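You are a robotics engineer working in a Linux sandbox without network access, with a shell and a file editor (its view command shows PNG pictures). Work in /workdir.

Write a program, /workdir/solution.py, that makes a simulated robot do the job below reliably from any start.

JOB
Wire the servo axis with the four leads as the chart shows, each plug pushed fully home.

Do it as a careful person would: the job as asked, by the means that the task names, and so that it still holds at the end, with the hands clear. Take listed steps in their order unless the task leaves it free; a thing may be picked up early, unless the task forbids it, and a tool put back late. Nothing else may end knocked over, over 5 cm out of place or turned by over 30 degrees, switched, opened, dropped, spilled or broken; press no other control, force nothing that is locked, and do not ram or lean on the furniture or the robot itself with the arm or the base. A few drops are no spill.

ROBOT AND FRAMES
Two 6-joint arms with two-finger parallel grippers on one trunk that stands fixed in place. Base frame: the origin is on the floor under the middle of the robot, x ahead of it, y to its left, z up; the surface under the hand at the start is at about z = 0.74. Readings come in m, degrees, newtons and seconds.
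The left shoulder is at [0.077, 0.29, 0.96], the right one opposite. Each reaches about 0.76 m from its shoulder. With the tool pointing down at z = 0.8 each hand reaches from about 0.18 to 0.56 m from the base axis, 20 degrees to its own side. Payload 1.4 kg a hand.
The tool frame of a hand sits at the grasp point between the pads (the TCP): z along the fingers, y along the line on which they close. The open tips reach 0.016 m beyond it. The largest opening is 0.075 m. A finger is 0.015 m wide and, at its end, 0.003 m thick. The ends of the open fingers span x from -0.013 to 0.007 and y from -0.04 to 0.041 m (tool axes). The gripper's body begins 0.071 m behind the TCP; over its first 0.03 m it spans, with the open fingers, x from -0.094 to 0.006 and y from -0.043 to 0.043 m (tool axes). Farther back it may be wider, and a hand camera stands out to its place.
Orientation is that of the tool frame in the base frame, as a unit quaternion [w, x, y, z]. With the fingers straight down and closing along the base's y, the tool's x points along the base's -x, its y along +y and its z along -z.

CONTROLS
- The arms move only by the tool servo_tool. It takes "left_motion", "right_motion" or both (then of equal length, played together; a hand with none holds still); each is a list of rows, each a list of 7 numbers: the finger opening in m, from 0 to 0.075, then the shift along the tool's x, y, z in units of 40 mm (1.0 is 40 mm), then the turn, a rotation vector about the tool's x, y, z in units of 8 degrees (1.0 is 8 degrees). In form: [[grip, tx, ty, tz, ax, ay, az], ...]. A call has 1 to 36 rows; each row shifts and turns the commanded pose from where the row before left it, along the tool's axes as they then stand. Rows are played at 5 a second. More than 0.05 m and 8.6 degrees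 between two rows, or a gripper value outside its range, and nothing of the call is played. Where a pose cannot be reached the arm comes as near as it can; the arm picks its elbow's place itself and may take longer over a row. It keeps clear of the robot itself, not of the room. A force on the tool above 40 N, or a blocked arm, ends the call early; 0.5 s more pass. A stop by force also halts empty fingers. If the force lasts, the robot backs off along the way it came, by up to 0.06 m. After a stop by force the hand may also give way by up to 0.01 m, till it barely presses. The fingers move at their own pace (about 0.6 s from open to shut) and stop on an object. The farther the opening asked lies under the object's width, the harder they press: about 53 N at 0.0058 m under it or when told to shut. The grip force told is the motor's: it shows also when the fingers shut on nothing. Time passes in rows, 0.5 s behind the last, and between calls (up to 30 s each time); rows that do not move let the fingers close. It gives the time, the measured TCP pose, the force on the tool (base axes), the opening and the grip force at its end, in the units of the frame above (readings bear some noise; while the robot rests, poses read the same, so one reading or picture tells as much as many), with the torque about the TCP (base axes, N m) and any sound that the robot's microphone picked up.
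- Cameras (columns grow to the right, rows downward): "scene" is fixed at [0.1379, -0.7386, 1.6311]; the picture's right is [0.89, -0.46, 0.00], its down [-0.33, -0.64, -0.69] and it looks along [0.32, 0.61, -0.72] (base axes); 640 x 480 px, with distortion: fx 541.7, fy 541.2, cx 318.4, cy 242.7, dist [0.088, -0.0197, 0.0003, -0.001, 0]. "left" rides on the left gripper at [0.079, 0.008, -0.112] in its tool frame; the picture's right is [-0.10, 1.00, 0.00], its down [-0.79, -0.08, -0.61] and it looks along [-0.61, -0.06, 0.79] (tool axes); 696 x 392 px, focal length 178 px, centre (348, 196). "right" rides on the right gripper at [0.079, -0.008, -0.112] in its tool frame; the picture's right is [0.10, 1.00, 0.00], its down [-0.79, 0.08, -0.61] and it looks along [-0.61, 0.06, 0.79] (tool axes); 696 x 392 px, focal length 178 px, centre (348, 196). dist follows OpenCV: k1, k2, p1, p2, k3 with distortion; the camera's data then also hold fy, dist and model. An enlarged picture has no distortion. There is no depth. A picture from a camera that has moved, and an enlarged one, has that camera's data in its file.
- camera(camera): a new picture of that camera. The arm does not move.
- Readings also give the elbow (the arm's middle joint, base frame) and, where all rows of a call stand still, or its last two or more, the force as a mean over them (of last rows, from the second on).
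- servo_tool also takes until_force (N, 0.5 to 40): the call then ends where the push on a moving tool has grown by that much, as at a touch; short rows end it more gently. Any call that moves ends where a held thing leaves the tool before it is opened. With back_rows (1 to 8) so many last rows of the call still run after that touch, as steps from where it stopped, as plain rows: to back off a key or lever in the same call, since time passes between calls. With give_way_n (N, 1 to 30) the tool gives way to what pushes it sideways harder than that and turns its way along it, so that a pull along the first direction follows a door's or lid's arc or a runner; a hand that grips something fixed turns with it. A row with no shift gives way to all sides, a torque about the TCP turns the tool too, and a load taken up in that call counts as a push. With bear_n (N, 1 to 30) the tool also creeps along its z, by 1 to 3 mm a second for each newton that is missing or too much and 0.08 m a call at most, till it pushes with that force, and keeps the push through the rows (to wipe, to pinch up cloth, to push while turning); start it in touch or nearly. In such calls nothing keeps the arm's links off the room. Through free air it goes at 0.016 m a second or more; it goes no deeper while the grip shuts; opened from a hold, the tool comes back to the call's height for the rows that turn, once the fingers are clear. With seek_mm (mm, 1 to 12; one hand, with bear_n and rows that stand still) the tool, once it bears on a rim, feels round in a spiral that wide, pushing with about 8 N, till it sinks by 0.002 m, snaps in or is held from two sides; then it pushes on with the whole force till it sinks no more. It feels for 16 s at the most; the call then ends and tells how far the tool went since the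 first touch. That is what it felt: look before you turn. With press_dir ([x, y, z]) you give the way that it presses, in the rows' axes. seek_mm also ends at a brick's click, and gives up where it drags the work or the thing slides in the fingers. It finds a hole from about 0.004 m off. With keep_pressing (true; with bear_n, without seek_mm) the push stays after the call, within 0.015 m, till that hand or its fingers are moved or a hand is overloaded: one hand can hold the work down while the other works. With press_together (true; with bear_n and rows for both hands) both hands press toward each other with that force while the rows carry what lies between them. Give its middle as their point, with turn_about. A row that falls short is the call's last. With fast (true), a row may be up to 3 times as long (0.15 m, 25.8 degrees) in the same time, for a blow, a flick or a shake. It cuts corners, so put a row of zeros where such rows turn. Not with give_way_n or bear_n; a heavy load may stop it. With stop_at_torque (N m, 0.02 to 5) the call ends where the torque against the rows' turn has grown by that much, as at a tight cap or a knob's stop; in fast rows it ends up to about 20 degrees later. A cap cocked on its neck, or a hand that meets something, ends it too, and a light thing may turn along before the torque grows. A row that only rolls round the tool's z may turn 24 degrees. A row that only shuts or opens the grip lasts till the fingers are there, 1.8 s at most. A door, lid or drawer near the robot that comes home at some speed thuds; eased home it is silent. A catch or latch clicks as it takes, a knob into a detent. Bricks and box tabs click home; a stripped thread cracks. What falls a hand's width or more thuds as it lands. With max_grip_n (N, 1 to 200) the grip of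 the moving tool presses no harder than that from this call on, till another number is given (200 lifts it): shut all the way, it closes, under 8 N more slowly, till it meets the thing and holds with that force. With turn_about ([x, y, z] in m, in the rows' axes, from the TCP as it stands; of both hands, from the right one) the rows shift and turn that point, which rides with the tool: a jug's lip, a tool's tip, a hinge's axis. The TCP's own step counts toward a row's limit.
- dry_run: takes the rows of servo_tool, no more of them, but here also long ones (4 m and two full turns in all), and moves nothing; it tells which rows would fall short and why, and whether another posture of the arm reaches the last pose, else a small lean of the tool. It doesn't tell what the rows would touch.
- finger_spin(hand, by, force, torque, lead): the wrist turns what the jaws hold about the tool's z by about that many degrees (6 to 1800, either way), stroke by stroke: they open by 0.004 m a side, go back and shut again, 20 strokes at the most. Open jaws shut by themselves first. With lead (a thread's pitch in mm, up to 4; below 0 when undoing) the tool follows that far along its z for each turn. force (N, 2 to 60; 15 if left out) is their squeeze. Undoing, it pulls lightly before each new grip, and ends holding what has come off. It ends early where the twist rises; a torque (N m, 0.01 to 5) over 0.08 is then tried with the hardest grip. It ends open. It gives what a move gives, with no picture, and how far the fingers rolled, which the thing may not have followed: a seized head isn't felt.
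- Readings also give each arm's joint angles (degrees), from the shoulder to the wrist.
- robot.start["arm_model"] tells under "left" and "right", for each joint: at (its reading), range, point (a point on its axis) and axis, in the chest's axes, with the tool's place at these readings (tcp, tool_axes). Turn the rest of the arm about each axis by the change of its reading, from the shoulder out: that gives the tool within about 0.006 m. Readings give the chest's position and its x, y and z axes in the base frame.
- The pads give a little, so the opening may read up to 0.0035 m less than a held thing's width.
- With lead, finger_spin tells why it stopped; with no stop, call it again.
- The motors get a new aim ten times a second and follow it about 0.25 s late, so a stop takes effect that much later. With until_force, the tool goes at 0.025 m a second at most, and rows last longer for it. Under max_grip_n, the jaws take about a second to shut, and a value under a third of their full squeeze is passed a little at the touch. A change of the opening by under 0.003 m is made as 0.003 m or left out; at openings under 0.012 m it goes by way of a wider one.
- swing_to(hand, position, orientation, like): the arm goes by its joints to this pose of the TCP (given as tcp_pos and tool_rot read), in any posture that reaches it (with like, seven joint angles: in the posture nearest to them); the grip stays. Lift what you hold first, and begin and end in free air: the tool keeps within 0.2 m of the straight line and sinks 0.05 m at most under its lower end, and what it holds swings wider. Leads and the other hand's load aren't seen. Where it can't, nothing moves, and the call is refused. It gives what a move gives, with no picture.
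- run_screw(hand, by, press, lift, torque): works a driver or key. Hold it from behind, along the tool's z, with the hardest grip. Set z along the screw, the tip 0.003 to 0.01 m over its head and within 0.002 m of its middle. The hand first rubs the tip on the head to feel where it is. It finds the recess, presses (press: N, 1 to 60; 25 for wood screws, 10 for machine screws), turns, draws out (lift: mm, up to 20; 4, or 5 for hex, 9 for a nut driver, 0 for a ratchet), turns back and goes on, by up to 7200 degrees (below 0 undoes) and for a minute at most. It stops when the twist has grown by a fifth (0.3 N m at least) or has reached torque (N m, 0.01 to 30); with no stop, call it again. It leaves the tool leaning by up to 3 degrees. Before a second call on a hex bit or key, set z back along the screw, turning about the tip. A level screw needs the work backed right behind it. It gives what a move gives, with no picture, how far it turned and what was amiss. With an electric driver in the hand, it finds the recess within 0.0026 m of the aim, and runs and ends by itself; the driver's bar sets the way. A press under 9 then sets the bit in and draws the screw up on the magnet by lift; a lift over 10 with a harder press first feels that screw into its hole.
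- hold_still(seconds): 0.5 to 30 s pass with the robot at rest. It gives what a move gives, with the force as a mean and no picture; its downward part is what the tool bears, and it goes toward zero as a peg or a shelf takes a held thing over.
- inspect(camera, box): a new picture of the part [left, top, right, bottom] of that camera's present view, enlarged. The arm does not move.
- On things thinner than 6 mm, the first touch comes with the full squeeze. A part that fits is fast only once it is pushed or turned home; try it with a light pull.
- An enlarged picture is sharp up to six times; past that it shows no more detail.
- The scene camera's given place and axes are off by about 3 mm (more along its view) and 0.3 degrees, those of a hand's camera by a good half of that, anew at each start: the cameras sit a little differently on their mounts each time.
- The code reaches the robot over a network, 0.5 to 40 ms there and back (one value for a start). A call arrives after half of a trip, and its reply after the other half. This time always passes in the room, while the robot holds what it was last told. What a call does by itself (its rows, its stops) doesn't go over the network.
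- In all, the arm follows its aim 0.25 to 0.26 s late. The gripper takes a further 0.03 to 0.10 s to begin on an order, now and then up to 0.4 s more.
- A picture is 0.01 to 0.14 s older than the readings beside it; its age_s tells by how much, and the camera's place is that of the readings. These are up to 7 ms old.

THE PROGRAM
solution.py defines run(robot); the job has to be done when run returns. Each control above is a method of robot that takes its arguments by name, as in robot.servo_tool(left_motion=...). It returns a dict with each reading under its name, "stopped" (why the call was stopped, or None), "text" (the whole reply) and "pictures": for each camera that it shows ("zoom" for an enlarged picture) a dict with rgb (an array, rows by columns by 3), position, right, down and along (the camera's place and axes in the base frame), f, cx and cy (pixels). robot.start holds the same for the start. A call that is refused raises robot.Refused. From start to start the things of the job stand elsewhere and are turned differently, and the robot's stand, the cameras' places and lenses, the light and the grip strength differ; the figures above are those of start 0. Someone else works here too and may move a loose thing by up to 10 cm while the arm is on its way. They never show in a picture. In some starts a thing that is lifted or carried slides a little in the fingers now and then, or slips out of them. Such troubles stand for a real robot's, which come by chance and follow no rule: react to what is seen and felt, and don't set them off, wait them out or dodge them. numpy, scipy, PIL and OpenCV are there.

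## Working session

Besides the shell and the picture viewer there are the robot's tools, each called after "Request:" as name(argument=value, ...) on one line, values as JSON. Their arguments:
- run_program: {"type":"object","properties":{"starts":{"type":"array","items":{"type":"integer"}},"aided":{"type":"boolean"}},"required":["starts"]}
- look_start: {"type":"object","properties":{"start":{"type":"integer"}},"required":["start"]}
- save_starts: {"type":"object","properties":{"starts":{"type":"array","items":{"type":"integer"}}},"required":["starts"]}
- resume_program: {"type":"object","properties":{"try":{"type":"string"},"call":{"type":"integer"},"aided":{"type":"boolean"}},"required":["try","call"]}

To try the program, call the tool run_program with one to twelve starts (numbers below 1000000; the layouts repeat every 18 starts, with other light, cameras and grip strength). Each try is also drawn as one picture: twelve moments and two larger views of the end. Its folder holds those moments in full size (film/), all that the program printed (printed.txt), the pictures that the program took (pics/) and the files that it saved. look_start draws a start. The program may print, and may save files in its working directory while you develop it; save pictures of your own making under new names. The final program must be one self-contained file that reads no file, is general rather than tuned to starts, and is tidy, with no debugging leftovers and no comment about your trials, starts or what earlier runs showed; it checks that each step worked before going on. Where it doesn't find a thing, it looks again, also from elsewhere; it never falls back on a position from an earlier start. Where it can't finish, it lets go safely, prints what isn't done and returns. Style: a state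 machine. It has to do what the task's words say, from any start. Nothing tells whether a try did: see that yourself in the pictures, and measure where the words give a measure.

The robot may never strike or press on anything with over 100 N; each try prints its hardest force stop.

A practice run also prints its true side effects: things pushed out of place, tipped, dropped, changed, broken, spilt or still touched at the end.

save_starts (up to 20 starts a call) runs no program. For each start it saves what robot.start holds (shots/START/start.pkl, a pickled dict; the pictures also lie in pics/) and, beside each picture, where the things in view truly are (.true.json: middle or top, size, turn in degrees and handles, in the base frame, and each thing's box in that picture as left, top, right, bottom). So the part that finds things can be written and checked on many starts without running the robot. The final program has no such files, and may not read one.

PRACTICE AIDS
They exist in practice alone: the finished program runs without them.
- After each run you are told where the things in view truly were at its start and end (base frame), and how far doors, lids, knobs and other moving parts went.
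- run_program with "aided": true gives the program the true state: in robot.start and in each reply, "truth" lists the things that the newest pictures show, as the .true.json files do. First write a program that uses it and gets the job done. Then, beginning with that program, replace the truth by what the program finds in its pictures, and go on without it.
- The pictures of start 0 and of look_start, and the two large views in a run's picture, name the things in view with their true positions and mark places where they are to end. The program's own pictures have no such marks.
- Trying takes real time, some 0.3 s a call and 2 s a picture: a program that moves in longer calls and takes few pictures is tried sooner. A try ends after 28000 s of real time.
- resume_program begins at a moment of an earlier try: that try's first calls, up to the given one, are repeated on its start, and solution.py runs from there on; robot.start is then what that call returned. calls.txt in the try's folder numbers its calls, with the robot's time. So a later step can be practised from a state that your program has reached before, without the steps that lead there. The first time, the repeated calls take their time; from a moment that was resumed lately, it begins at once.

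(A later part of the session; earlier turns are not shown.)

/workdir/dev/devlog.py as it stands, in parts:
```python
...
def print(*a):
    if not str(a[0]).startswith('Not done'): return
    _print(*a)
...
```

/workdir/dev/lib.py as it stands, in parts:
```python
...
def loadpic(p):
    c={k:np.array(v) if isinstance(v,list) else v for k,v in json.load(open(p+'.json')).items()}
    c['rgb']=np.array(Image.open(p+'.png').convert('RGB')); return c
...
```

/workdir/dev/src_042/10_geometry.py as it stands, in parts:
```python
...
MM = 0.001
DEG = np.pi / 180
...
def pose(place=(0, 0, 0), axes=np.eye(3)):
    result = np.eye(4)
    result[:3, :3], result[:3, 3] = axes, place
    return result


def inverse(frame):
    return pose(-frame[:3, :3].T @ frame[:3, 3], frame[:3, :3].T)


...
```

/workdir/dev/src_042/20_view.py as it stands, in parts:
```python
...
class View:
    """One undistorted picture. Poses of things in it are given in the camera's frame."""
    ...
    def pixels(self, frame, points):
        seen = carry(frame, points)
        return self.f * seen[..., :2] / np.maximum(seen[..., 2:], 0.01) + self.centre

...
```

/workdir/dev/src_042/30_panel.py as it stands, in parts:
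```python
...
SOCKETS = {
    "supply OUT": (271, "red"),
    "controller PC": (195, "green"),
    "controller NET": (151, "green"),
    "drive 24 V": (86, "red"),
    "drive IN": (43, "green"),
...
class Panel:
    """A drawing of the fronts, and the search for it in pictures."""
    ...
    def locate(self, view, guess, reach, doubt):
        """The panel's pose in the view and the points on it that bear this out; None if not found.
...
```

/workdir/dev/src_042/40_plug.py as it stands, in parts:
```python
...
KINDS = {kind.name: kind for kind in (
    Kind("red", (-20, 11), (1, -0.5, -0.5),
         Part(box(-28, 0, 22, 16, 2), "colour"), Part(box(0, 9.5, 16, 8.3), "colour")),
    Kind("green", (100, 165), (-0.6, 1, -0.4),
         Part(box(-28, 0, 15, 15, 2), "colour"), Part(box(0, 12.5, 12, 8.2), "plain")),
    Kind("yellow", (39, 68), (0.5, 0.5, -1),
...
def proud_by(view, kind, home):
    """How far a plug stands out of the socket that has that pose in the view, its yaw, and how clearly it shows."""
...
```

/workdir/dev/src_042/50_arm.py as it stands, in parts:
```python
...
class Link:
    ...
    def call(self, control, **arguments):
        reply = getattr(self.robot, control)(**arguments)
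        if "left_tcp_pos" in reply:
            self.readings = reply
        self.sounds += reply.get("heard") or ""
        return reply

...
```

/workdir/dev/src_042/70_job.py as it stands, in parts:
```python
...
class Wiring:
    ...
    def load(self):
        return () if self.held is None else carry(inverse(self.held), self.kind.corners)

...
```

View /workdir/runs/043_start405/film.png

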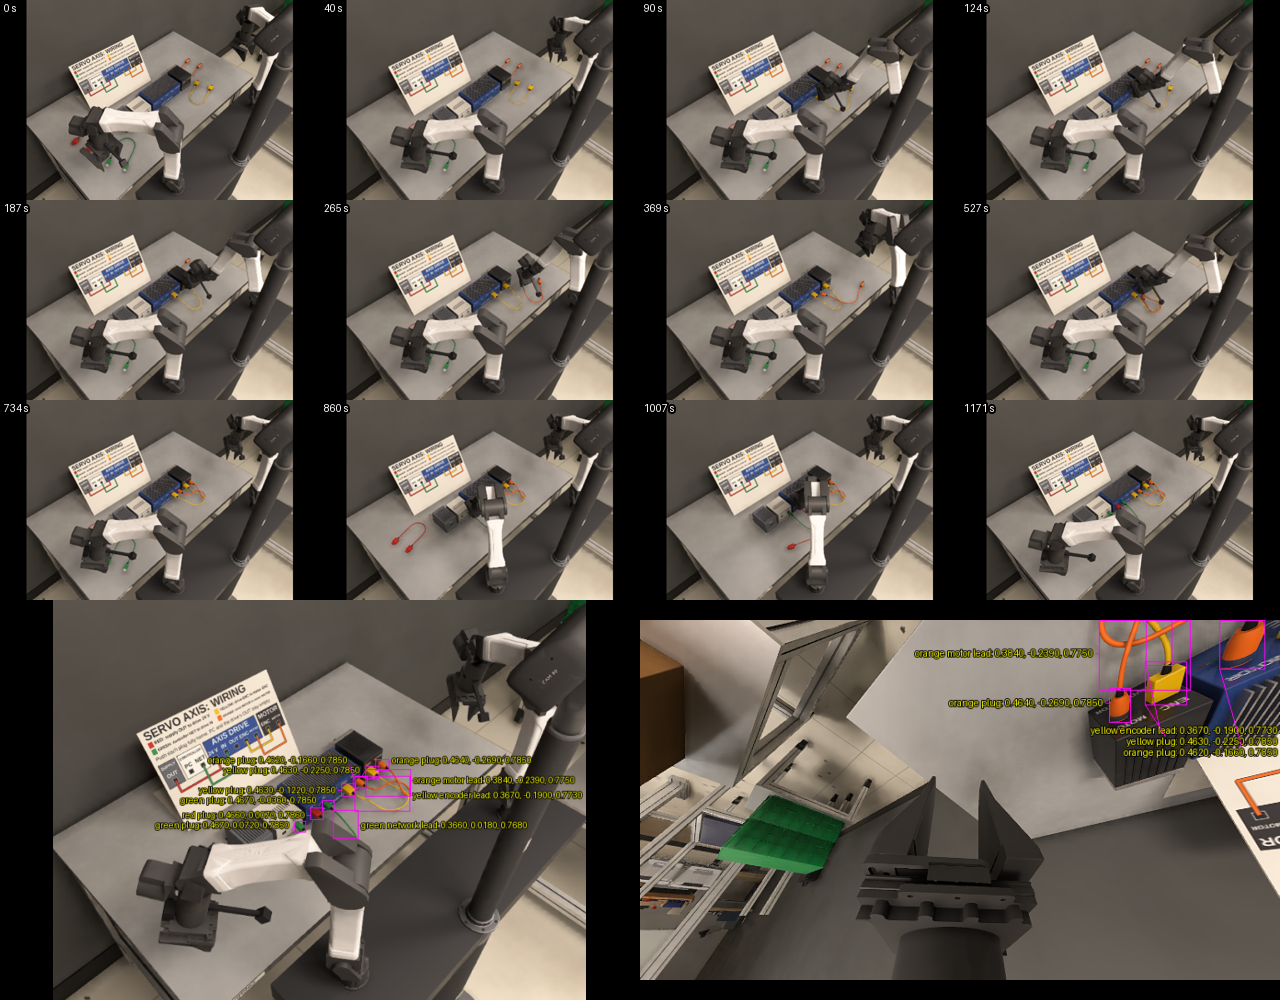

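```bash
cd /workdir; ls runs/043_start405/pics | sed 's/\.json//;s/\.png//;s/\.jpg//' | uniq | tr '\n' ' ' | cut -c1-3000; echo; cat dev/t_pics.py; awk '{printf "%s:%s:%s ", $1,$2,substr($4,1,3)}' runs/043_start405/calls.txt | cut -c1-6000
```

```text
000_left 000_right 000_scene 007_zoom 009_zoom 012_zoom 014_zoom 017_zoom 019_zoom 022_zoom 024_zoom 028_zoom 031_zoom 033_zoom 036_zoom 038_zoom 041_zoom 043_zoom 046_zoom 047_zoom 048_zoom 050_zoom 056_zoom 059_zoom 060_zoom 063_zoom 065_zoom 068_zoom 071_zoom 073_zoom 076_zoom 082_zoom 084_zoom 085_zoom 088_zoom 092_zoom 095_zoom 096_zoom 098_zoom 101_zoom 103_zoom 106_zoom 108_zoom 111_zoom 116_zoom 119_zoom 120_zoom 121_zoom 123_zoom 128_zoom 135_zoom 136_zoom 137_zoom 140_zoom 147_zoom 156_zoom 165_zoom 173_zoom 179_zoom 180_zoom 182_zoom 183_zoom 185_zoom 190_zoom 196_zoom 197_zoom 200_zoom 201_zoom 202_zoom 203_zoom 205_zoom 207_zoom 208_zoom 209_zoom 210_zoom 213_zoom 214_zoom 216_zoom 222_zoom 229_zoom 230_zoom 232_zoom 233_zoom 234_zoom 236_zoom 239_zoom 240_zoom 241_zoom 242_zoom 244_zoom 245_zoom 247_zoom 253_zoom 256_zoom 257_zoom 259_zoom 261_zoom 263_zoom 269_zoom 276_zoom 277_zoom 279_zoom 282_zoom 287_zoom 293_zoom 294_zoom 296_zoom 299_zoom 304_zoom 310_zoom 311_zoom 313_zoom 319_zoom 323_zoom 324_zoom 326_zoom 328_zoom 331_zoom 333_zoom 335_zoom 340_zoom 342_zoom 343_zoom 345_zoom 353_zoom 354_zoom 356_zoom 357_zoom 359_zoom 365_zoom 366_zoom 369_zoom 377_zoom 378_zoom 380_zoom 385_zoom 386_zoom 389_zoom 396_zoom 397_zoom 399_zoom 411_zoom 412_zoom 414_zoom 420_zoom 422_zoom 423_zoom 425_zoom 428_zoom 430_zoom 432_zoom 434_zoom 436_zoom 438_zoom 443_zoom 447_zoom 448_zoom 449_zoom 451_zoom 456_zoom 466_zoom 468_zoom 469_zoom 472_zoom 474_zoom 476_zoom 478_zoom 480_zoom 482_zoom 487_zoom 490_zoom 491_zoom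 493_zoom 497_zoom 504_zoom 506_zoom 507_zoom 509_zoom 511_zoom 514_zoom 516_zoom 518_zoom 520_zoom 525_zoom 527_zoom 528_zoom 529_zoom 531_zoom 532_zoom 534_zoom 539_zoom 545_zoom 546_zoom 547_zoom 549_zoom 553_zoom 556_zoom 557_zoom 559_zoom 562_zoom 564_zoom 566_zoom 568_zoom 570_zoom 572_zoom 574_zoom 576_zoom 578_zoom 580_zoom 582_zoom 588_zoom 590_zoom 591_zoom 593_zoom 600_zoom 602_zoom 603_zoom 605_zoom 607_zoom 609_zoom 611_zoom 614_zoom 616_zoom 618_zoom 623_zoom 625_zoom 627_zoom 629_zoom 632_zoom 638_zoom 639_zoom 641_zoom 644_zoom 646_zoom 648_zoom 650_zoom 655_zoom 657_zoom 659_zoom 661_zoom 664_zoom 666_zoom 668_zoom 670_zoom 

from lib import *
# usage: t_pics.py cols scale run:from:to ...   (all pictures)
ims=[]
for a in sys.argv[3:]:
    r,lo,hi=a.split(':'); start,log=loadrun('/workdir/runs/'+r)
    for i,e in enumerate(log):
        c=i+1
        if int(lo)<=c<=int(hi) and 'pic' in e:
            s=float(sys.argv[2]); im=cv2.resize(view_of(e).rgb.clip(0,255).astype(np.uint8),None,fx=s,fy=s,interpolation=cv2.INTER_AREA); cv2.putText(im,r[-2:]+' '+str(c),(4,16),0,.5,(255,0,255),1); ims.append(im)
mont(ims[:12],'/workdir/v/m.png',int(sys.argv[1]))
1:3.2:ser 2:6.4:ser 3:8.2:ser 4:12.7:ser 5:12.8:ins 6:16.5:ser 7:16.5:ins 8:19.8:ser 9:19.8:ins 10:22.8:ser 11:22.9:ins 12:26.1:ser 13:26.1:ins 14:29.2:ser 15:29.3:ins 16:32.3:ser 17:32.3:ins 18:35.4:ser 19:35.5:ins 20:40.1:ser 21:44.7:ser 22:44.7:ins 23:49.5:ser 24:49.5:ins 25:53.3:ser 26:53.3:ins 27:56.7:ser 28:56.7:ins 29:60.3:ser 30:60.4:ins 31:63.8:ser 32:63.8:ins 33:67.0:ser 34:67.0:ins 35:71.9:ser 36:71.9:ins 37:72.5:ins 38:73.0:ins 39:76.7:ser 40:76.8:ins 41:79.0:ser 42:80.0:ser 43:81.3:ser 44:82.7:ser 45:82.7:ins 46:90.4:ser 47:90.4:ins 48:93.5:ins 49:97.3:ser 50:97.4:ins 51:101.6:ser 52:101.6:ins 53:107.7:ser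 54:107.7:ins 55:114.6:ser 56:114.6:ins 57:119.5:ser 58:119.5:ins 59:124.4:ser 60:124.4:ins 61:126.9:ser 62:128.3:ser 63:130.2:ser 64:132.4:ser 65:132.4:ins 66:135.8:ser 67:135.8:ins 68:136.5:ins 69:140.9:ser 70:140.9:ins 71:143.1:ser 72:144.5:ser 73:145.8:ser 74:145.8:ins 75:152.9:ser 76:152.9:ins 77:155.7:ins 78:159.5:ser 79:159.5:ins 80:163.7:ser 81:163.8:ins 82:169.8:ser 83:169.9:ins 84:176.8:ser 85:176.8:ins 86:181.7:ser 87:181.7:ins 88:186.6:ser 89:186.6:ins 90:189.0:ser 91:190.4:ser 92:192.3:ser 93:194.5:ser 94:194.5:ins 95:198.5:ser 96:198.5:ins 97:199.2:ins 98:199.4:ins 99:202.1:ser 100:202.1:ins 101:204.2:ser 102:205.1:ser 103:206.5:ser 104:207.8:ser 105:207.9:ins 106:213.0:ser 107:214.6:ser 108:215.9:ser 109:217.7:ser 110:220.5:ser 111:220.5:ins 112:221.1:ins 113:221.4:ins 114:224.9:ser 115:224.9:ins 116:227.0:ser 117:227.9:ser 118:228.9:ser 119:229.8:ser 120:231.2:ser 121:232.5:ser 122:232.6:ins 123:237.2:ser 124:240.7:ser 125:242.3:ser 126:243.7:ser 127:245.1:ser 128:246.5:ser 129:247.9:ser 130:248.0:ins 131:251.7:ser 132:253.2:ser 133:254.6:ser 134:255.9:ser 135:256.9:ser 136:258.2:ser 137:259.6:ser 138:259.6:ins 139:265.0:ser 140:266.6:ser 141:267.9:ser 142:269.1:ser 143:270.4:ser 144:271.8:ser 145:271.8:ins 146:278.2:ser 147:279.6:ser 148:281.3:ser 149:284.9:ser 150:284.9:ins 151:285.5:ins 152:288.8:ser 153:288.8:ins 154:289.5:ins 155:293.5:ser 156:293.6:ins 157:295.6:ser 158:296.9:ser 159:298.4:ser 160:298.4:ins 161:302.8:ser 162:304.3:ser 163:305.7:ser 164:307.4:ser 165:310.6:ser 166:310.6:ins 167:311.3:ins 168:314.5:ser 169:314.6:ins 170:315.2:ins 171:316.4:ins 172:317.5:ins 173:321.3:ser 174:321.4:ins 175:324.9:ser 176:325.0:ins 177:325.6:ins 178:326.8:ins 179:328.0:ins 180:332.1:ser 181:332.2:ins 182:332.8:ins 183:337.5:ser 184:337.6:ins 185:339.6:ser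 186:340.6:ser 187:341.5:ser 188:342.9:ser 189:344.2:ser 190:344.3:ins 191:348.1:ser 192:349.4:ser 193:350.8:ser 194:352.5:ser 195:355.7:ser 196:355.8:ins 197:356.3:ins 198:359.8:ser 199:359.9:ins 200:360.4:ins 201:361.5:ins 202:365.3:ser 203:365.4:ins 204:368.9:ser 205:368.9:ins 206:369.5:ins 207:370.6:ins 208:371.7:ins 209:375.8:ser 210:375.8:ins 211:376.4:ins 212:381.2:ser 213:381.2:ins 214:383.2:ser 215:384.2:ser 216:385.1:ser 217:386.5:ser 218:387.9:ser 219:387.9:ins 220:394.2:ser 221:394.2:ins 222:396.0:ins 223:399.8:ser 224:399.9:ins 225:404.1:ser 226:404.1:ins 227:410.2:ser 228:410.2:ins 229:412.6:ser 230:414.0:ser 231:415.9:ser 232:417.9:ser 233:417.9:ins 234:420.3:ser 235:422.0:ser 236:423.0:ser 237:423.9:ser 238:424.9:ser 239:426.3:ser 240:426.3:ins 241:426.4:ins 242:434.2:ser 243:434.2:ins 244:441.1:ser 245:441.1:ins 246:443.5:ser 247:444.7:ser 248:446.6:ser 249:448.6:ser 250:448.6:ins 251:451.0:ser 252:452.8:ser 253:453.7:ser 254:454.7:ser 255:456.0:ser 256:456.1:ins 257:456.2:ins 258:463.8:ser 259:463.9:ins 260:470.7:ser 261:470.8:ins 262:473.2:ser 263:474.5:ser 264:476.5:ser 265:478.5:ser 266:478.5:ins 267:480.8:ser 268:482.6:ser 269:483.6:ser 270:484.5:ser 271:485.9:ser 272:485.9:ins 273:486.0:ins 274:493.6:ser 275:493.7:ins 276:496.1:ser 277:497.7:ser 278:499.6:ser 279:501.6:ser 280:501.6:ins 281:504.0:ser 282:505.8:ser 283:507.1:ser 284:507.1:ins 285:507.2:ins 286:514.9:ser 287:514.9:ins 288:521.8:ser 289:521.8:ins 290:526.7:ser 291:526.7:ins 292:531.5:ser 293:531.6:ins 294:536.8:ser 295:536.9:ins 296:539.3:ser 297:540.6:ser 298:542.6:ser 299:544.8:ser 300:544.8:ins 301:548.1:ser 302:548.2:ins 303:548.9:ins 304:553.2:ser 305:553.3:ins 306:555.3:ser 307:556.2:ser 308:557.2:ser 309:558.3:ser 310:560.1:ser 311:563.7:ser 312:563.7:ins 313:564.4:ins 314:566.8:ser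 315:566.9:ins 316:567.5:ins 317:571.8:ser 318:571.9:ins 319:573.7:ser 320:574.8:ser 321:576.0:ser 322:577.7:ser 323:581.3:ser 324:581.3:ins 325:582.0:ins 326:586.2:ser 327:586.2:ins 328:588.4:ser 329:589.4:ser 330:590.8:ser 331:594.9:ser 332:596.5:ser 333:598.2:ser 334:601.4:ser 335:601.5:ins 336:602.2:ins 337:607.1:ser 338:607.2:ins 339:609.2:ser 340:610.4:ser 341:612.1:ser 342:615.3:ser 343:615.4:ins 344:616.1:ins 345:620.4:ser 346:620.4:ins 347:622.2:ser 348:623.6:ser 349:627.6:ser 350:629.0:ser 351:630.8:ser 352:633.7:ser 353:633.8:ins 354:634.5:ins 355:638.8:ser 356:638.8:ins 357:640.6:ser 358:641.6:ser 359:642.6:ser 360:643.5:ser 361:644.9:ser 362:659.7:ser 363:661.6:ser 364:663.0:ser 365:664.7:ser 366:668.3:ser 367:668.3:ins 368:669.0:ins 369:672.8:ser 370:672.8:ins 371:674.9:ser 372:675.8:ser 373:676.8:ser 374:678.1:ser 375:679.5:ser 376:679.5:ins 377:684.6:ser 378:684.6:ins 379:686.4:ins 380:690.2:ser 381:690.2:ins 382:694.4:ser 383:694.5:ins 384:700.5:ser 385:700.6:ins 386:707.4:ser 387:707.4:ins 388:712.3:ser 389:712.3:ins 390:717.1:ser 391:717.2:ins 392:722.4:ser 393:722.5:ins 394:724.9:ser 395:726.2:ser 396:728.2:ser 397:730.3:ser 398:730.4:ins 399:733.7:ser 400:736.9:ser 401:736.9:ins 402:737.8:ins 403:738.2:ins 404:742.1:ser 405:742.1:ins 406:744.2:ser 407:745.2:ser 408:746.6:ser 409:747.9:ser 410:748.0:ins 411:755.0:ser 412:756.5:ser 413:757.9:ser 414:760.1:ser 415:761.0:ser 416:762.0:ser 417:762.9:ser 418:764.3:ser 419:765.6:ser 420:765.7:ins 421:771.7:ser 422:771.8:ins 423:774.2:ins 424:778.0:ser 425:778.0:ins 426:782.3:ser 427:782.3:ins 428:786.3:ser 429:786.4:ins 430:792.4:ser 431:792.4:ins 432:799.3:ser 433:799.3:ins 434:804.2:ser 435:804.2:ins 436:806.6:ser 437:808.0:ser 438:809.9:ser 439:812.1:ser 440:812.1:ins 4
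```

```bash
cd /workdir; grep -n "def proud_by" -A48 src/40_plug.py; sed -n 1,60p src/40_plug.py
```

```text
335:def proud_by(view, kind, home):
336-    """How far a plug stands out of the socket that has that pose in the view, its yaw, and how clearly it shows."""
337-    edges, found = Edges(view, kind.tint, 0.3 * MM * view.f / home[2, 3]), []
338-    points, normals, owners = outline_points(view, home, kind)
339-    points, normals, owners = (values[owners != 1] for values in (points, normals, owners))
340-    shifts = grid(np.arange(-12, 1.1, 0.25), np.arange(-1, 1.1, 0.25), 0) * MM
341-    for yaw in np.arange(-12, 13, 3) * DEG:
342-        pixels = view.pixels(home, points @ level(yaw).T + shifts[:, None])
343-        clear = edges.across(pixels, normals, owners == 0).mean(axis=1)
344-        found.append((-shifts[clear.argmax(), 0], yaw, clear.max()))
345-    return max(found, key=lambda entry: entry[2])
346-
347-
348-def upright(plug, kind):
349-    """The plug's frame, rolled so that z points up, and whether fingers that close level will have it on its side."""
350-    roll = np.arctan2(plug[2, 1], plug[2, 2])
351-    on_side = not kind.is_round and abs(wrap(2 * roll)) / 2 > np.arctan2(kind.height, kind.width)
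352-    return plug @ pose(axes=level(0, 0, -roll)), on_side


# ---------------------------------------------------------------- the plugs
# A plug's frame has x along its nose, y across its width and z up, with the origin in the
# shoulder that lies against the panel once it is home. Sizes are in millimetres.

def box(begin, end, width, height, rounding=0.0):
    corners = np.array([(x, a * (width / 2 - rounding), b * (height / 2 - rounding))
                        for x in (begin + rounding, end - rounding) for a in (-1, 1) for b in (-1, 1)])
    if rounding:
        octant = np.array([(a, b, 4 - a - b) for a in range(5) for b in range(5 - a)], float)
        octant *= rounding / np.linalg.norm(octant, axis=1, keepdims=True)
        corners = np.concatenate([corner + octant * np.sign(corner - corners.mean(0)) for corner in corners])
    return corners * MM


def lathe(*rings):
    """A round part from its rings, each as its place along x and its diameter."""
    around = np.linspace(0, 2 * np.pi, 32, endpoint=False)
    return np.concatenate([np.c_[np.full(32, x), d / 2 * np.cos(around), d / 2 * np.sin(around)]
                           for x, d in rings]) * MM


class Part:
    """A convex piece of a plug; look is "colour", "black" or "plain"."""

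    def __init__(self, points, look):
        self.points, self.look = points, look
        self.planes = np.unique(ConvexHull(points).equations.round(6), axis=0)

    def hides(self, eye, points, grown):
        """Which points the part, grown by that much, hides from the eye."""
        start = self.planes[:, :3] @ eye + self.planes[:, 3] - grown
        rate = (points - eye) @ self.planes[:, :3].T
        with np.errstate(divide="ignore", invalid="ignore"):
            crossing = -start / rate
        enters = np.where(rate < 0, crossing, 0).max(axis=1)
        leaves = np.where(rate > 0, crossing, 1).min(axis=1)
        return enters < leaves


class Kind:
    """The shape and colour of one lead's plugs."""

    def __init__(self, name, hues, tint, body, nose, *trim, is_round=False):
        self.name, self.hues, self.tint, self.is_round = name, hues, np.array(tint, np.float32), is_round
        self.width, self.height = np.ptp(body.points[:, 1:], axis=0)
        self.length, self.nose = -body.points[:, 0].min(), nose.points[:, 0].max()
        self.middle = np.array([-self.length / 2, 0, 0])
        rear = -self.length / MM
        self.parts = [body, nose, Part(lathe((rear, 8.2), (rear - 10.2, 5.6)), "black"), *trim]
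        self.corners = box(rear, self.nose / MM, self.width / MM, self.height / MM)
        face = body.points[body.points[:, 0] < 0.7 * MM - self.length] * (0, 1, 1)
        self.rims = [Part(np.concatenate([face - [self.length + x, 0, 0] for x in (0, 0.1 * MM)]), "colour"),
                     Part(lathe((rear - 10.2, 5.6), (rear - 10.3, 5.6)), "black")]
        self.cable = Part(lathe((rear - 10.2, 4), (rear - 22, 4)), "colour")

    def covers(self, plug, place):
        """Whether the place lies on a plug with that pose, as seen from above."""
        x, y, _ = carry(inverse(upright(plug, self)[0]), place)
```

```bash
cd /workdir; cat > dev/t_final.py <<'E'
import sys,glob,cv2,numpy as np
# usage: t_final.py RUN cols scale call...   (pictures of a final-build run by call number)
r=sys.argv[1]; cols=int(sys.argv[2]); s=float(sys.argv[3])
calls=[l.split() for l in open(f'/workdir/runs/{r}/calls.txt')]
ins=[int(c[0]) for c in calls if c[3].startswith('inspect')]
pics=sorted(p for p in glob.glob(f'/workdir/runs/{r}/pics/*_zoom.*') if not p.endswith('json'))
print(len(ins),len(pics))
m=dict(zip(ins,pics))
want=[]
for a in sys.argv[4:]:
    if ':' in a:
        lo,hi=map(int,a.split(':')); want+=[c for c in ins if lo<=c<=hi]
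    else: want.append(int(a))
ims=[]
for c in want:
    im=cv2.imread(m[c]); im=cv2.resize(im,None,fx=s,fy=s,interpolation=cv2.INTER_AREA); cv2.putText(im,str(c),(4,16),0,.5,(255,0,255),1); ims.append(im)
h=max(i.shape[0] for i in ims); w=max(i.shape[1] for i in ims)
out=np.zeros((h*((len(ims)+cols-1)//cols),w*cols,3),np.uint8)
for k,i in enumerate(ims): out[k//cols*h:k//cols*h+i.shape[0],k%cols*w:k%cols*w+i.shape[1]]=i
cv2.imwrite('/workdir/v/m.png',out)
E
python3 dev/t_final.py 043_start405 4 0.55 221:300;  awk 'NR>440{printf "%s:%s:%s ", $1,$2,substr($4,1,3)}' runs/043_start405/calls.txt | tail -c 700
```

```text
241 241
083.1:ins 573:1085.6:ser 574:1085.6:ins 575:1087.8:ser 576:1087.8:ins 577:1092.7:ser 578:1096.3:ser 579:1096.3:ins 580:1098.9:ser 581:1100.6:ser 582:1101.6:ser 583:1102.5:ser 584:1103.9:ser 585:1103.9:ins 586:1104.0:ins 587:1112.4:ser 588:1112.4:ins 589:1119.2:ser 590:1119.3:ins 591:1124.1:ser 592:1124.2:ins 593:1129.0:ser 594:1129.0:ins 595:1134.3:ser 596:1134.3:ins 597:1136.8:ser 598:1138.2:ser 599:1140.1:ser 600:1142.3:ser 601:1142.3:ins 602:1144.7:ser 603:1144.7:ins 604:1146.8:ser 605:1146.9:ins 606:1149.2:ser 607:1149.3:ins 608:1152.6:ser 609:1157.4:ser 610:1157.5:ins 611:1160.0:ser 612:1160.0:ins 613:1162.1:ser 614:1162.2:ins 615:1165.1:ser 616:1165.2:ins 617:1168.9:ser 618:1170.7:ser 
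```

View /workdir/v/m.png

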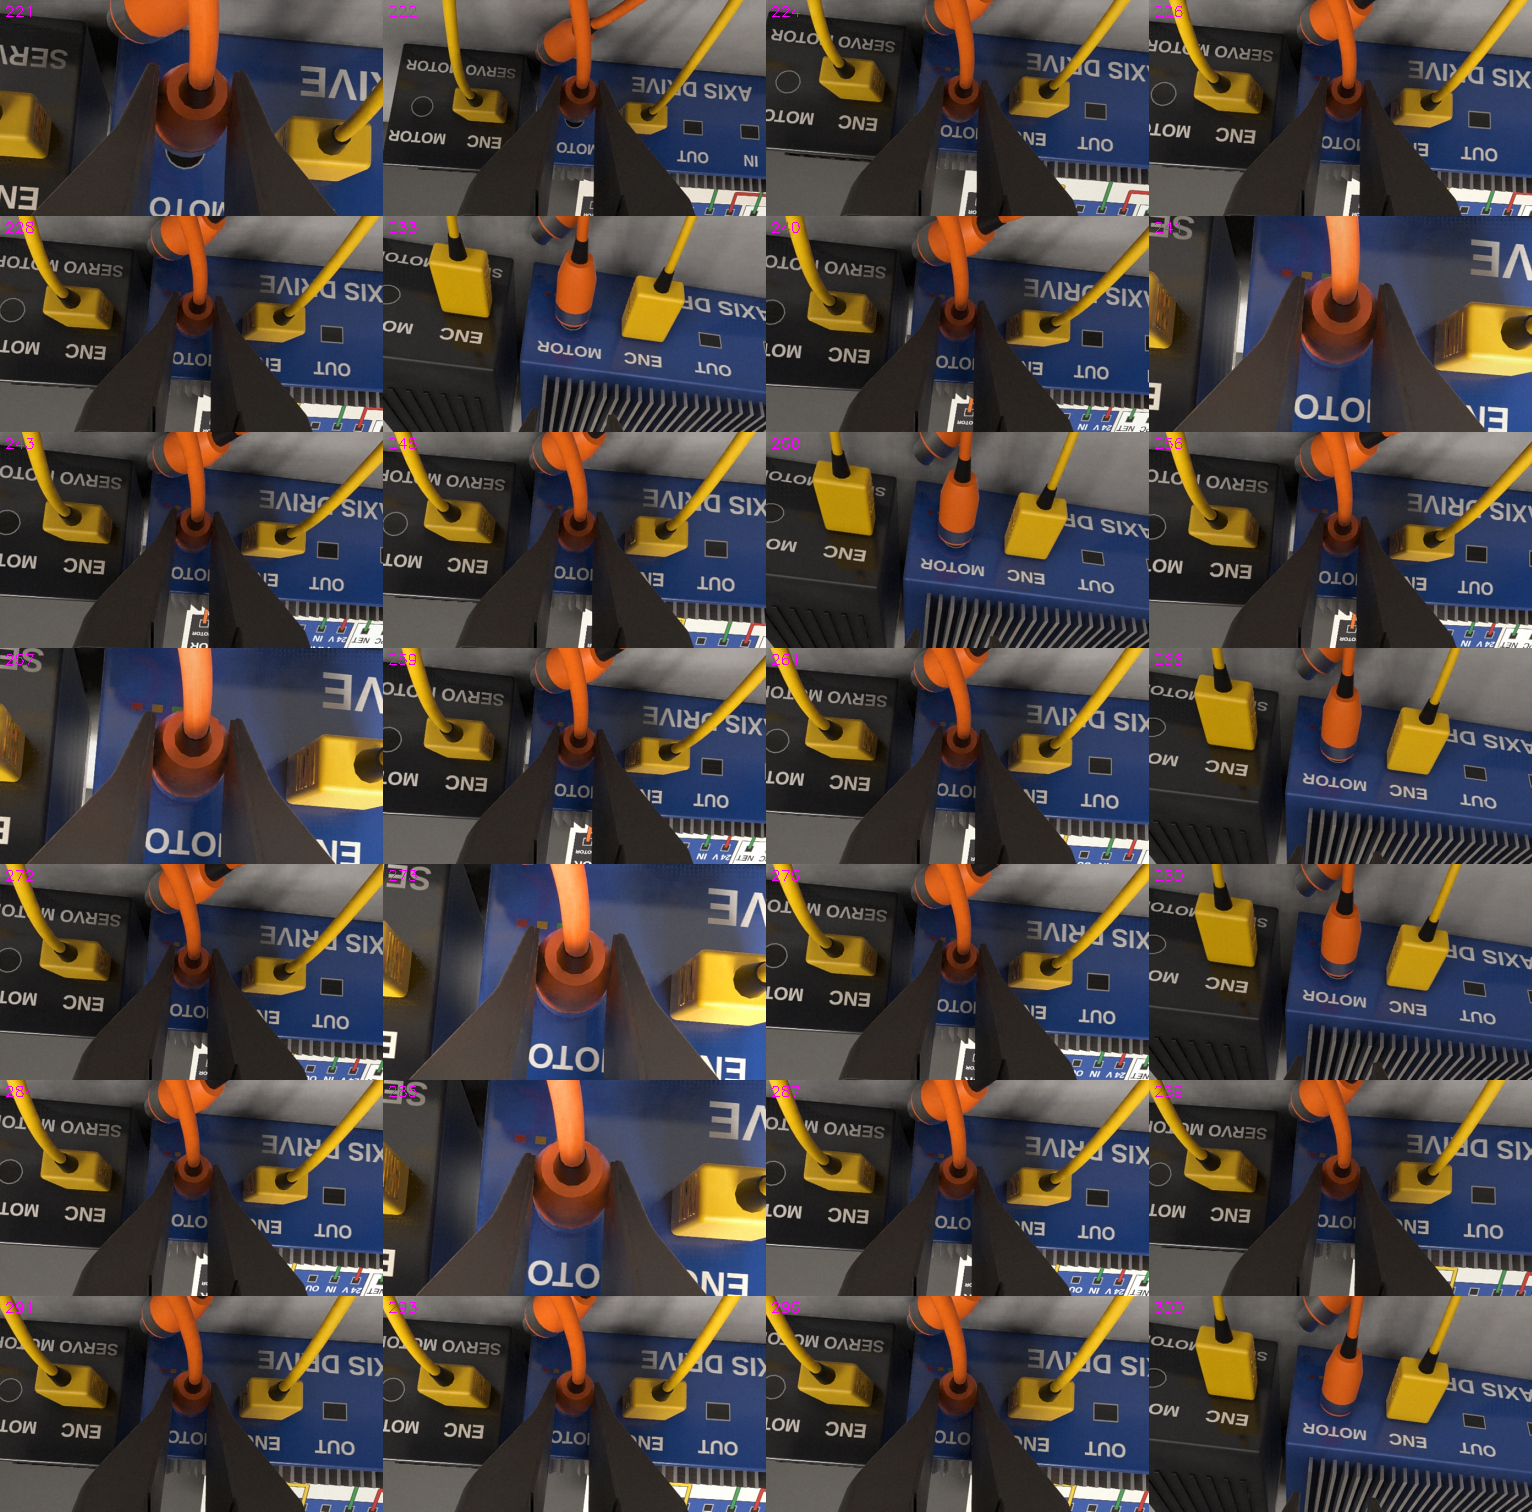

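```bash
cd /workdir; python3 dev/t_final.py 043_start405 4 0.55 570:618
```

```text
241 241
```

View /workdir/v/m.png

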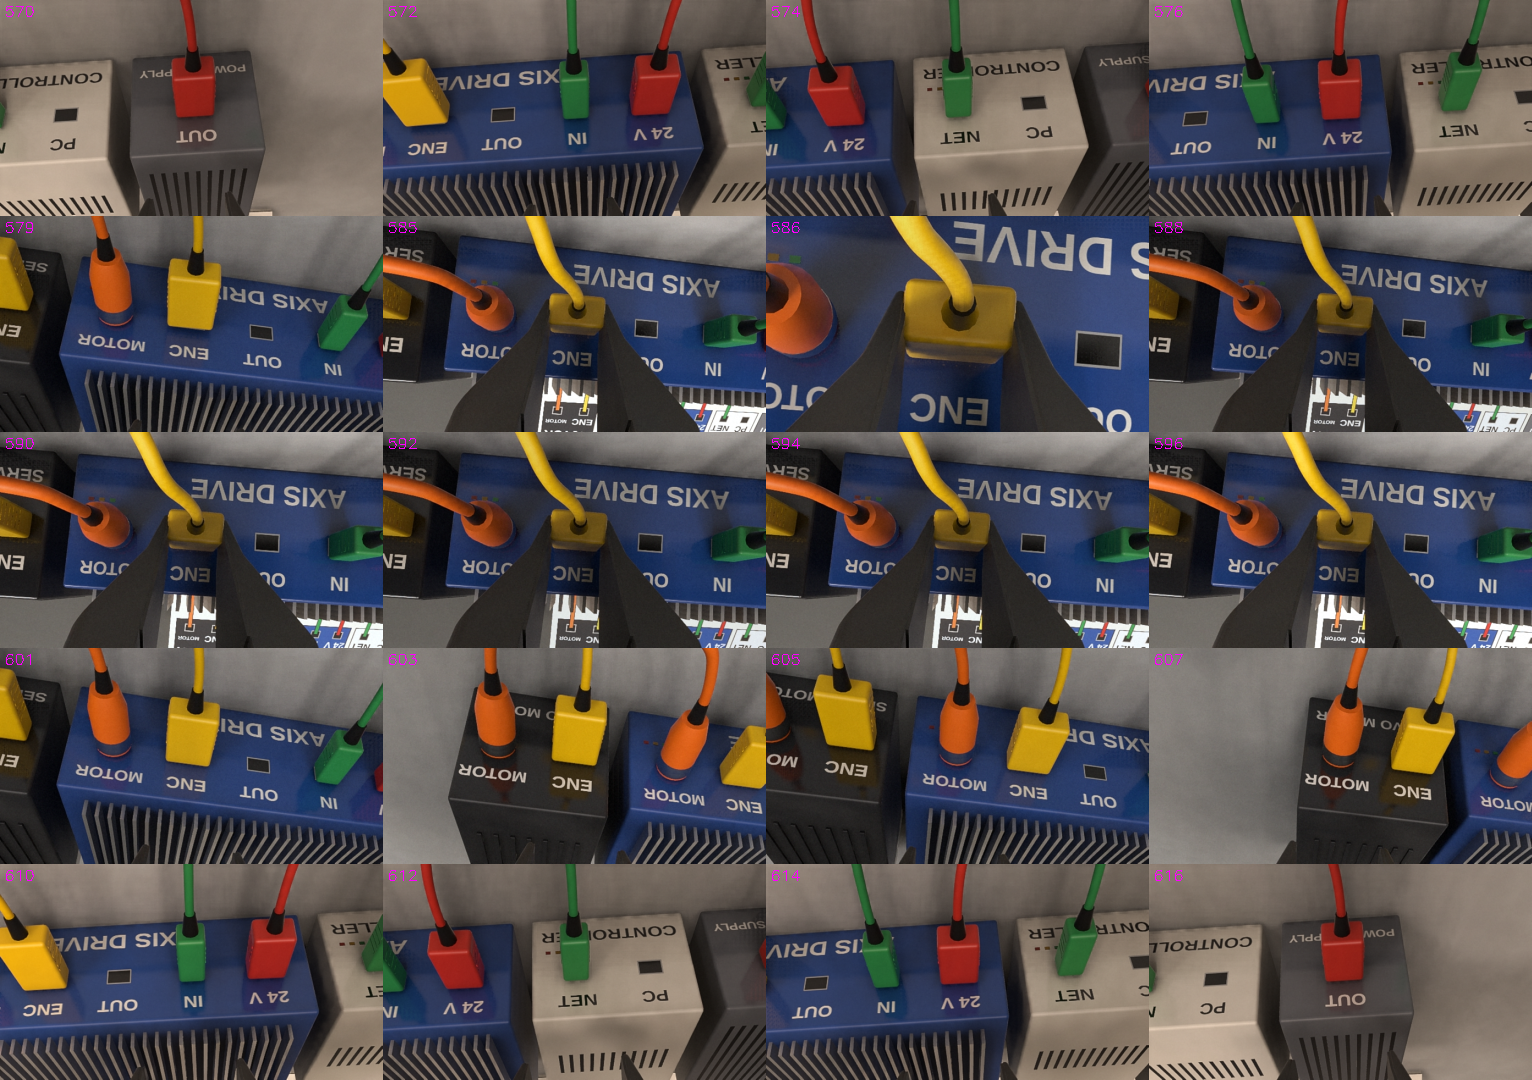

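```bash
cd /workdir; cat dev/lib.py | head -60; cat src/20_view.py | sed -n 1,45p; ls runs/043_start405/pics | tail -14; cat runs/043_start405/pics/657_zoom.json; grep -n "def discover" -A25 src/30_panel.py;  grep -n "def locate" -A30 src/30_panel.py
```

```text
import pickle,time,sys,glob,json,os
for _f in sorted(glob.glob('/workdir/src/[1-4]*.py')): exec(compile(open(_f).read(),_f,'exec'))
np.set_printoptions(precision=2,suppress=True,linewidth=200)
sys.path.insert(0,'/workdir/dev')
from mont import mont
def draw_plug(view,frame,kind,im=None,up=1):
    if im is None: im=cv2.resize(view.rgb.clip(0,255).astype(np.uint8),None,fx=up,fy=up,interpolation=cv2.INTER_CUBIC)
    p,n,o=outline_points(view,frame,kind)
    for u,k in zip((view.pixels(frame,p)+.5)*up-.5,o): cv2.circle(im,tuple((u*16).round().astype(int).tolist()),14,[(0,255,255),(255,0,255),(0,80,255),(0,255,0)][k],-1,cv2.LINE_AA,4)
    return im
def loadpic(p):
    c={k:np.array(v) if isinstance(v,list) else v for k,v in json.load(open(p+'.json')).items()}
    c['rgb']=np.array(Image.open(p+'.png').convert('RGB')); return c
def true_frame(t):
    k=KINDS[t['name'].split()[0]];R=level((t['yaw']+90)*DEG,(t['tilt']-90)*DEG)
    return pose(np.array(t['centre'])+R@[(k.length-k.nose)/2,0,0],R)
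def loadrun(d):
    L=pickle.load(open(d+'/log.pkl','rb'))
    files=[f for f in sorted(glob.glob(d+'/pics/*.png'),key=lambda f:int(f.split('/')[-1].split('_')[0])) if not f.split('/')[-1].startswith('000_')]
    pics=[p for e in L['log'] for p in (e['out'].get('pictures') or {}).values()]
    assert len(files)==len(pics),(len(files),len(pics))
    class Lazy(dict):
        def __getitem__(s,k):
            return np.array(Image.open(s['file']).convert('RGB')) if k=='rgb' else dict.__getitem__(s,k)
    i=0
    for e in L['log']:
        for k,p in (e['out'].get('pictures') or {}).items():
            e['pic']=Lazy(p,file=files[i]);i+=1
    return L['start'],L['log']
def all_truth(start,log):
    out={}
    for e in [start]+[x['out'] for x in log]:
        for t in e.get('truth',[]):
            if 'lead' not in t['name']: out[t['name'],tuple(round(c,2) for c in t['centre'])]=t
    return list(out.values())
def tool_of(r,side):
    w,x,y,z=r[side+'_tool_rot']; return pose(r[side+'_tcp_pos'],Rotation.from_quat([x,y,z,w]).as_matrix())
def show(T): return f"{T[:3,3]*1000} {turn_vector(T)/DEG}"
def view_of(e):
    v=View(e['pic'],e.get('balance',np.ones(3)))
    if 'camera' in e: v.camera=e['camera']
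    return v
def hpr(F): return np.array([heading_of(F),np.arcsin(F[2,0]),np.arctan2(F[2,1],F[2,2])])/DEG


# ---------------------------------------------------------------- pictures and pose fitting

class View:
    """One undistorted picture. Poses of things in it are given in the camera's frame."""

    def __init__(self, picture, balance=np.ones(3)):
        self.rgb = picture["rgb"].astype(np.float32) * balance.astype(np.float32)
        self.f = picture["f"]
        self.centre = np.array([picture["cx"], picture["cy"]]) - 0.5
        self.size = np.array(self.rgb.shape[1::-1])
        axes = np.c_[picture["right"], picture["down"], picture["along"]]
        self.camera = pose(picture["position"], Rotation.from_matrix(axes).as_matrix())
        self.grey = cv2.cvtColor(self.rgb, cv2.COLOR_RGB2GRAY)

    def pixels(self, frame, points):
        seen = carry(frame, points)
        return self.f * seen[..., :2] / np.maximum(seen[..., 2:], 0.01) + self.centre

    def holds(self, pixels, border=0):
        return np.all((pixels >= border) & (pixels <= self.size - 1 - border), axis=-1)

    def ray(self, pixel):
        flat = (np.asarray(pixel) - self.centre) / self.f
        return np.concatenate([flat, np.ones_like(flat[..., :1])], axis=-1)

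    def on_level(self, pixels, height):
        """Where the pixels' rays meet the level plane at that height, in the base frame."""
        rays = self.ray(pixels) @ self.camera[:3, :3].T
        return self.camera[:3, 3] + rays * (height - self.camera[2, 3]) / np.minimum(rays[..., 2:], -0.02)


def sample(image, pixels):
    pixels = pixels.astype(np.float32)
    return cv2.remap(image, pixels[..., 0], pixels[..., 1], cv2.INTER_LINEAR, borderMode=cv2.BORDER_REPLICATE)


def peak_shift(before, at, after):
    """Where the parabola through three values peaks, from the middle one."""
    return np.clip(0.5 * (before - after) / np.minimum(before + after - 2 * at, -1e-9), -0.5, 0.5)


def fit_pose(view, frame, points, targets, normals, weights, scale, prior):
    """Move the frame till its points meet the targets along the normals; outliers count little.
657_zoom.json
657_zoom.png
659_zoom.json
659_zoom.png
661_zoom.json
661_zoom.png
664_zoom.json
664_zoom.png
666_zoom.json
666_zoom.png
668_zoom.json
668_zoom.png
670_zoom.json
670_zoom.png
{"position": [0.3182, -0.2358, 0.939], "right": [-0.1294, 0.9911, -0.0308], "down": [0.3286, 0.0722, 0.9418], "along": [0.9356, 0.1118, -0.335], "f": 622.0, "cx": 356.7, "cy": 444.3, "age_s": 0.051}171:    def discover(self, view):
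172-        """Like locate, but with no guess: it starts from the long blue front of the drive."""
173-        best = None
174-        for pixels in blue_patches(view)[:2]:
175-            middle = np.median(view.on_level(pixels, TABLE_Z + 0.04)[:, :2], axis=0)
176-            if not 0.2 < middle[0] < 0.8:
177-                continue
178-            for heading in np.arange(-32, 33, 8) * DEG:
179-                guess = pose([*middle, TABLE_Z + SOCKET_HEIGHT], level(heading))
180-                found = self.locate(view, inverse(view.camera) @ guess, (45, 25), 6)
181-                if found and (best is None or len(found[1]) > len(best[1])):
182-                    best = found
183-        return best and self.locate(view, best[0], 3, 5)
145:    def locate(self, view, guess, reach, doubt):
146-        """The panel's pose in the view and the points on it that bear this out; None if not found.
147-
148-        reach is how many mm the guess may be off along the panel, doubt how many degrees it may be turned.
149-        """
150-        axis = inverse(guess) @ np.r_[view.ray(view.size / 2), 0]
151-        eye = inverse(guess)[:3, 3]
152-        aim = np.array([0, np.clip(eye[1] - eye[0] * axis[1] / max(axis[0], 0.3), -0.2, 0.3), 0])
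153-        sharpness = view.f * MM / carry(guess, aim)[2]
154-        centred = guess @ pose(aim)
155-        prior = (centred, spread_of(np.max(reach) + 3, doubt))
156-        fine = float(np.clip(np.round(2 * sharpness) / 2, 1.5, 4))
157-        stages = [(self.marks, 3.0, fine, 0.7, 0.35), (self.marks, 1.2, fine, 0.75, 0.15)]
158-        if np.max(reach) > 3:
159-            stages[:0] = [(self.words, reach, 1.0, 0.6, 1.5), (self.words, 6.0, 1.5, 0.6, 0.7)]
160-        frame, backed = centred, None
161-        for boxes, search, scale, least, noise in stages:
162-            points, pixels, scores = self.match(view, frame @ pose(-aim), boxes, search, scale, least)
163-            if len(points) == 0:
164-                continue
165-            frame, good = self.adjust(view, frame, points - aim, pixels, scores, max(noise * sharpness, 0.25), prior)
166-            backed = points[good]
167-        if backed is None or len(backed) < 6:
168-            return None
169-        return frame @ pose(-aim), backed
170-
171-    def discover(self, view):
172-        """Like locate, but with no guess: it starts from the long blue front of the drive."""
173-        best = None
174-        for pixels in blue_patches(view)[:2]:
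175-            middle = np.median(view.on_level(pixels, TABLE_Z + 0.04)[:, :2], axis=0)
```

```bash
cd /workdir/dev; grep -n "^SOCKETS" -A8 ../src/30_panel.py; cat > t_chk.py <<'E'
from lib import *
# usage: t_chk.py RUN x y_of_drive24V [all]  -> proud of every check picture of a final-build run
KIND={'supply OUT':'red','drive 24 V':'red','controller NET':'green','drive IN':'green','drive ENC':'yellow','motor ENC':'yellow','drive MOTOR':'orange','motor MOTOR':'orange'}
def checks(r,x,y24,last=None):
    calls=[l.split() for l in open(f'/workdir/runs/{r}/calls.txt')]
    ins=[int(c[0]) for c in calls if c[3].startswith('inspect')]
    pics=sorted(glob.glob(f'/workdir/runs/{r}/pics/*_zoom.json'))
    P=pose([x,y24-SOCKETS['drive 24 V'][0]*MM,0.785]); D=Panel()
    todo=[(c,p) for c,p in zip(ins,pics) if abs(json.load(open(p))['f']-622)<3]
    for c,p in todo[-last if last else 0:]:
        v=View(loadpic(p[:-5]))
        g=inverse(v.camera)@P
        f=D.locate(v,g,30,6)
        if not f: yield c,None,None,None,None; continue
        f=D.locate(v,f[0],12,4) or f
        name=min(KIND,key=lambda n:np.linalg.norm(v.pixels(f[0],np.array([-0.012,SOCKETS[n][0]*MM,0.013]))-v.size/2))
        home=f[0]@pose([0,SOCKETS[name][0]*MM,0])
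        yield c,name,v,home,proud_by(v,KINDS[KIND[name]],home)
if __name__=='__main__':
    for c,name,v,home,res in checks(sys.argv[1],float(sys.argv[2]),float(sys.argv[3])):
        print(c,name,res and (round(res[0]/MM,2),round(res[1]/DEG),round(float(res[2]),2)))
E
time python3 t_chk.py 043_start405 0.475 0.007
```

```text
15:SOCKETS = {
16-    "supply OUT": (271, "red"),
17-    "controller PC": (195, "green"),
18-    "controller NET": (151, "green"),
19-    "drive 24 V": (86, "red"),
20-    "drive IN": (43, "green"),
21-    "drive OUT": (0, "green"),
22-    "drive ENC": (-43, "yellow"),
23-    "drive MOTOR": (-86, "orange"),
65 drive ENC (np.float64(-0.5), 0, 0.87)
94 motor ENC (np.float64(-0.0), 0, 0.85)
233 drive MOTOR (np.float64(6.75), 3, 0.78)
250 drive MOTOR (np.float64(6.0), 3, 0.79)
266 drive MOTOR (np.float64(5.5), 0, 0.79)
280 drive MOTOR (np.float64(6.0), 0, 0.78)
300 drive MOTOR (np.float64(-0.0), -3, 0.79)
398 motor MOTOR (np.float64(-0.25), 0, 0.79)
440 drive IN (np.float64(-0.25), 0, 0.79)
476 controller NET (np.float64(-0.5), 0, 0.8)
536 drive 24 V (np.float64(-1.0), 0, 0.83)
570 supply OUT (np.float64(-0.5), 0, 0.83)
572 drive IN (np.float64(-0.25), 0, 0.79)
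574 controller NET (np.float64(-0.5), 0, 0.79)
576 drive 24 V (np.float64(-0.75), 0, 0.83)
579 drive ENC (np.float64(2.75), 3, 0.86)
601 drive ENC (np.float64(-0.25), 0, 0.87)
603 motor ENC (np.float64(0.5), 0, 0.85)
605 drive MOTOR (np.float64(0.75), 3, 0.8)
607 motor MOTOR (np.float64(-0.25), 0, 0.78)
610 drive IN (np.float64(-0.25), 0, 0.79)
612 controller NET (np.float64(-0.5), 0, 0.8)
614 drive 24 V (np.float64(-0.75), 0, 0.83)
616 supply OUT (np.float64(-0.5), 0, 0.82)
real	0m4.989s
user	0m4.966s
sys	0m0.297s
```

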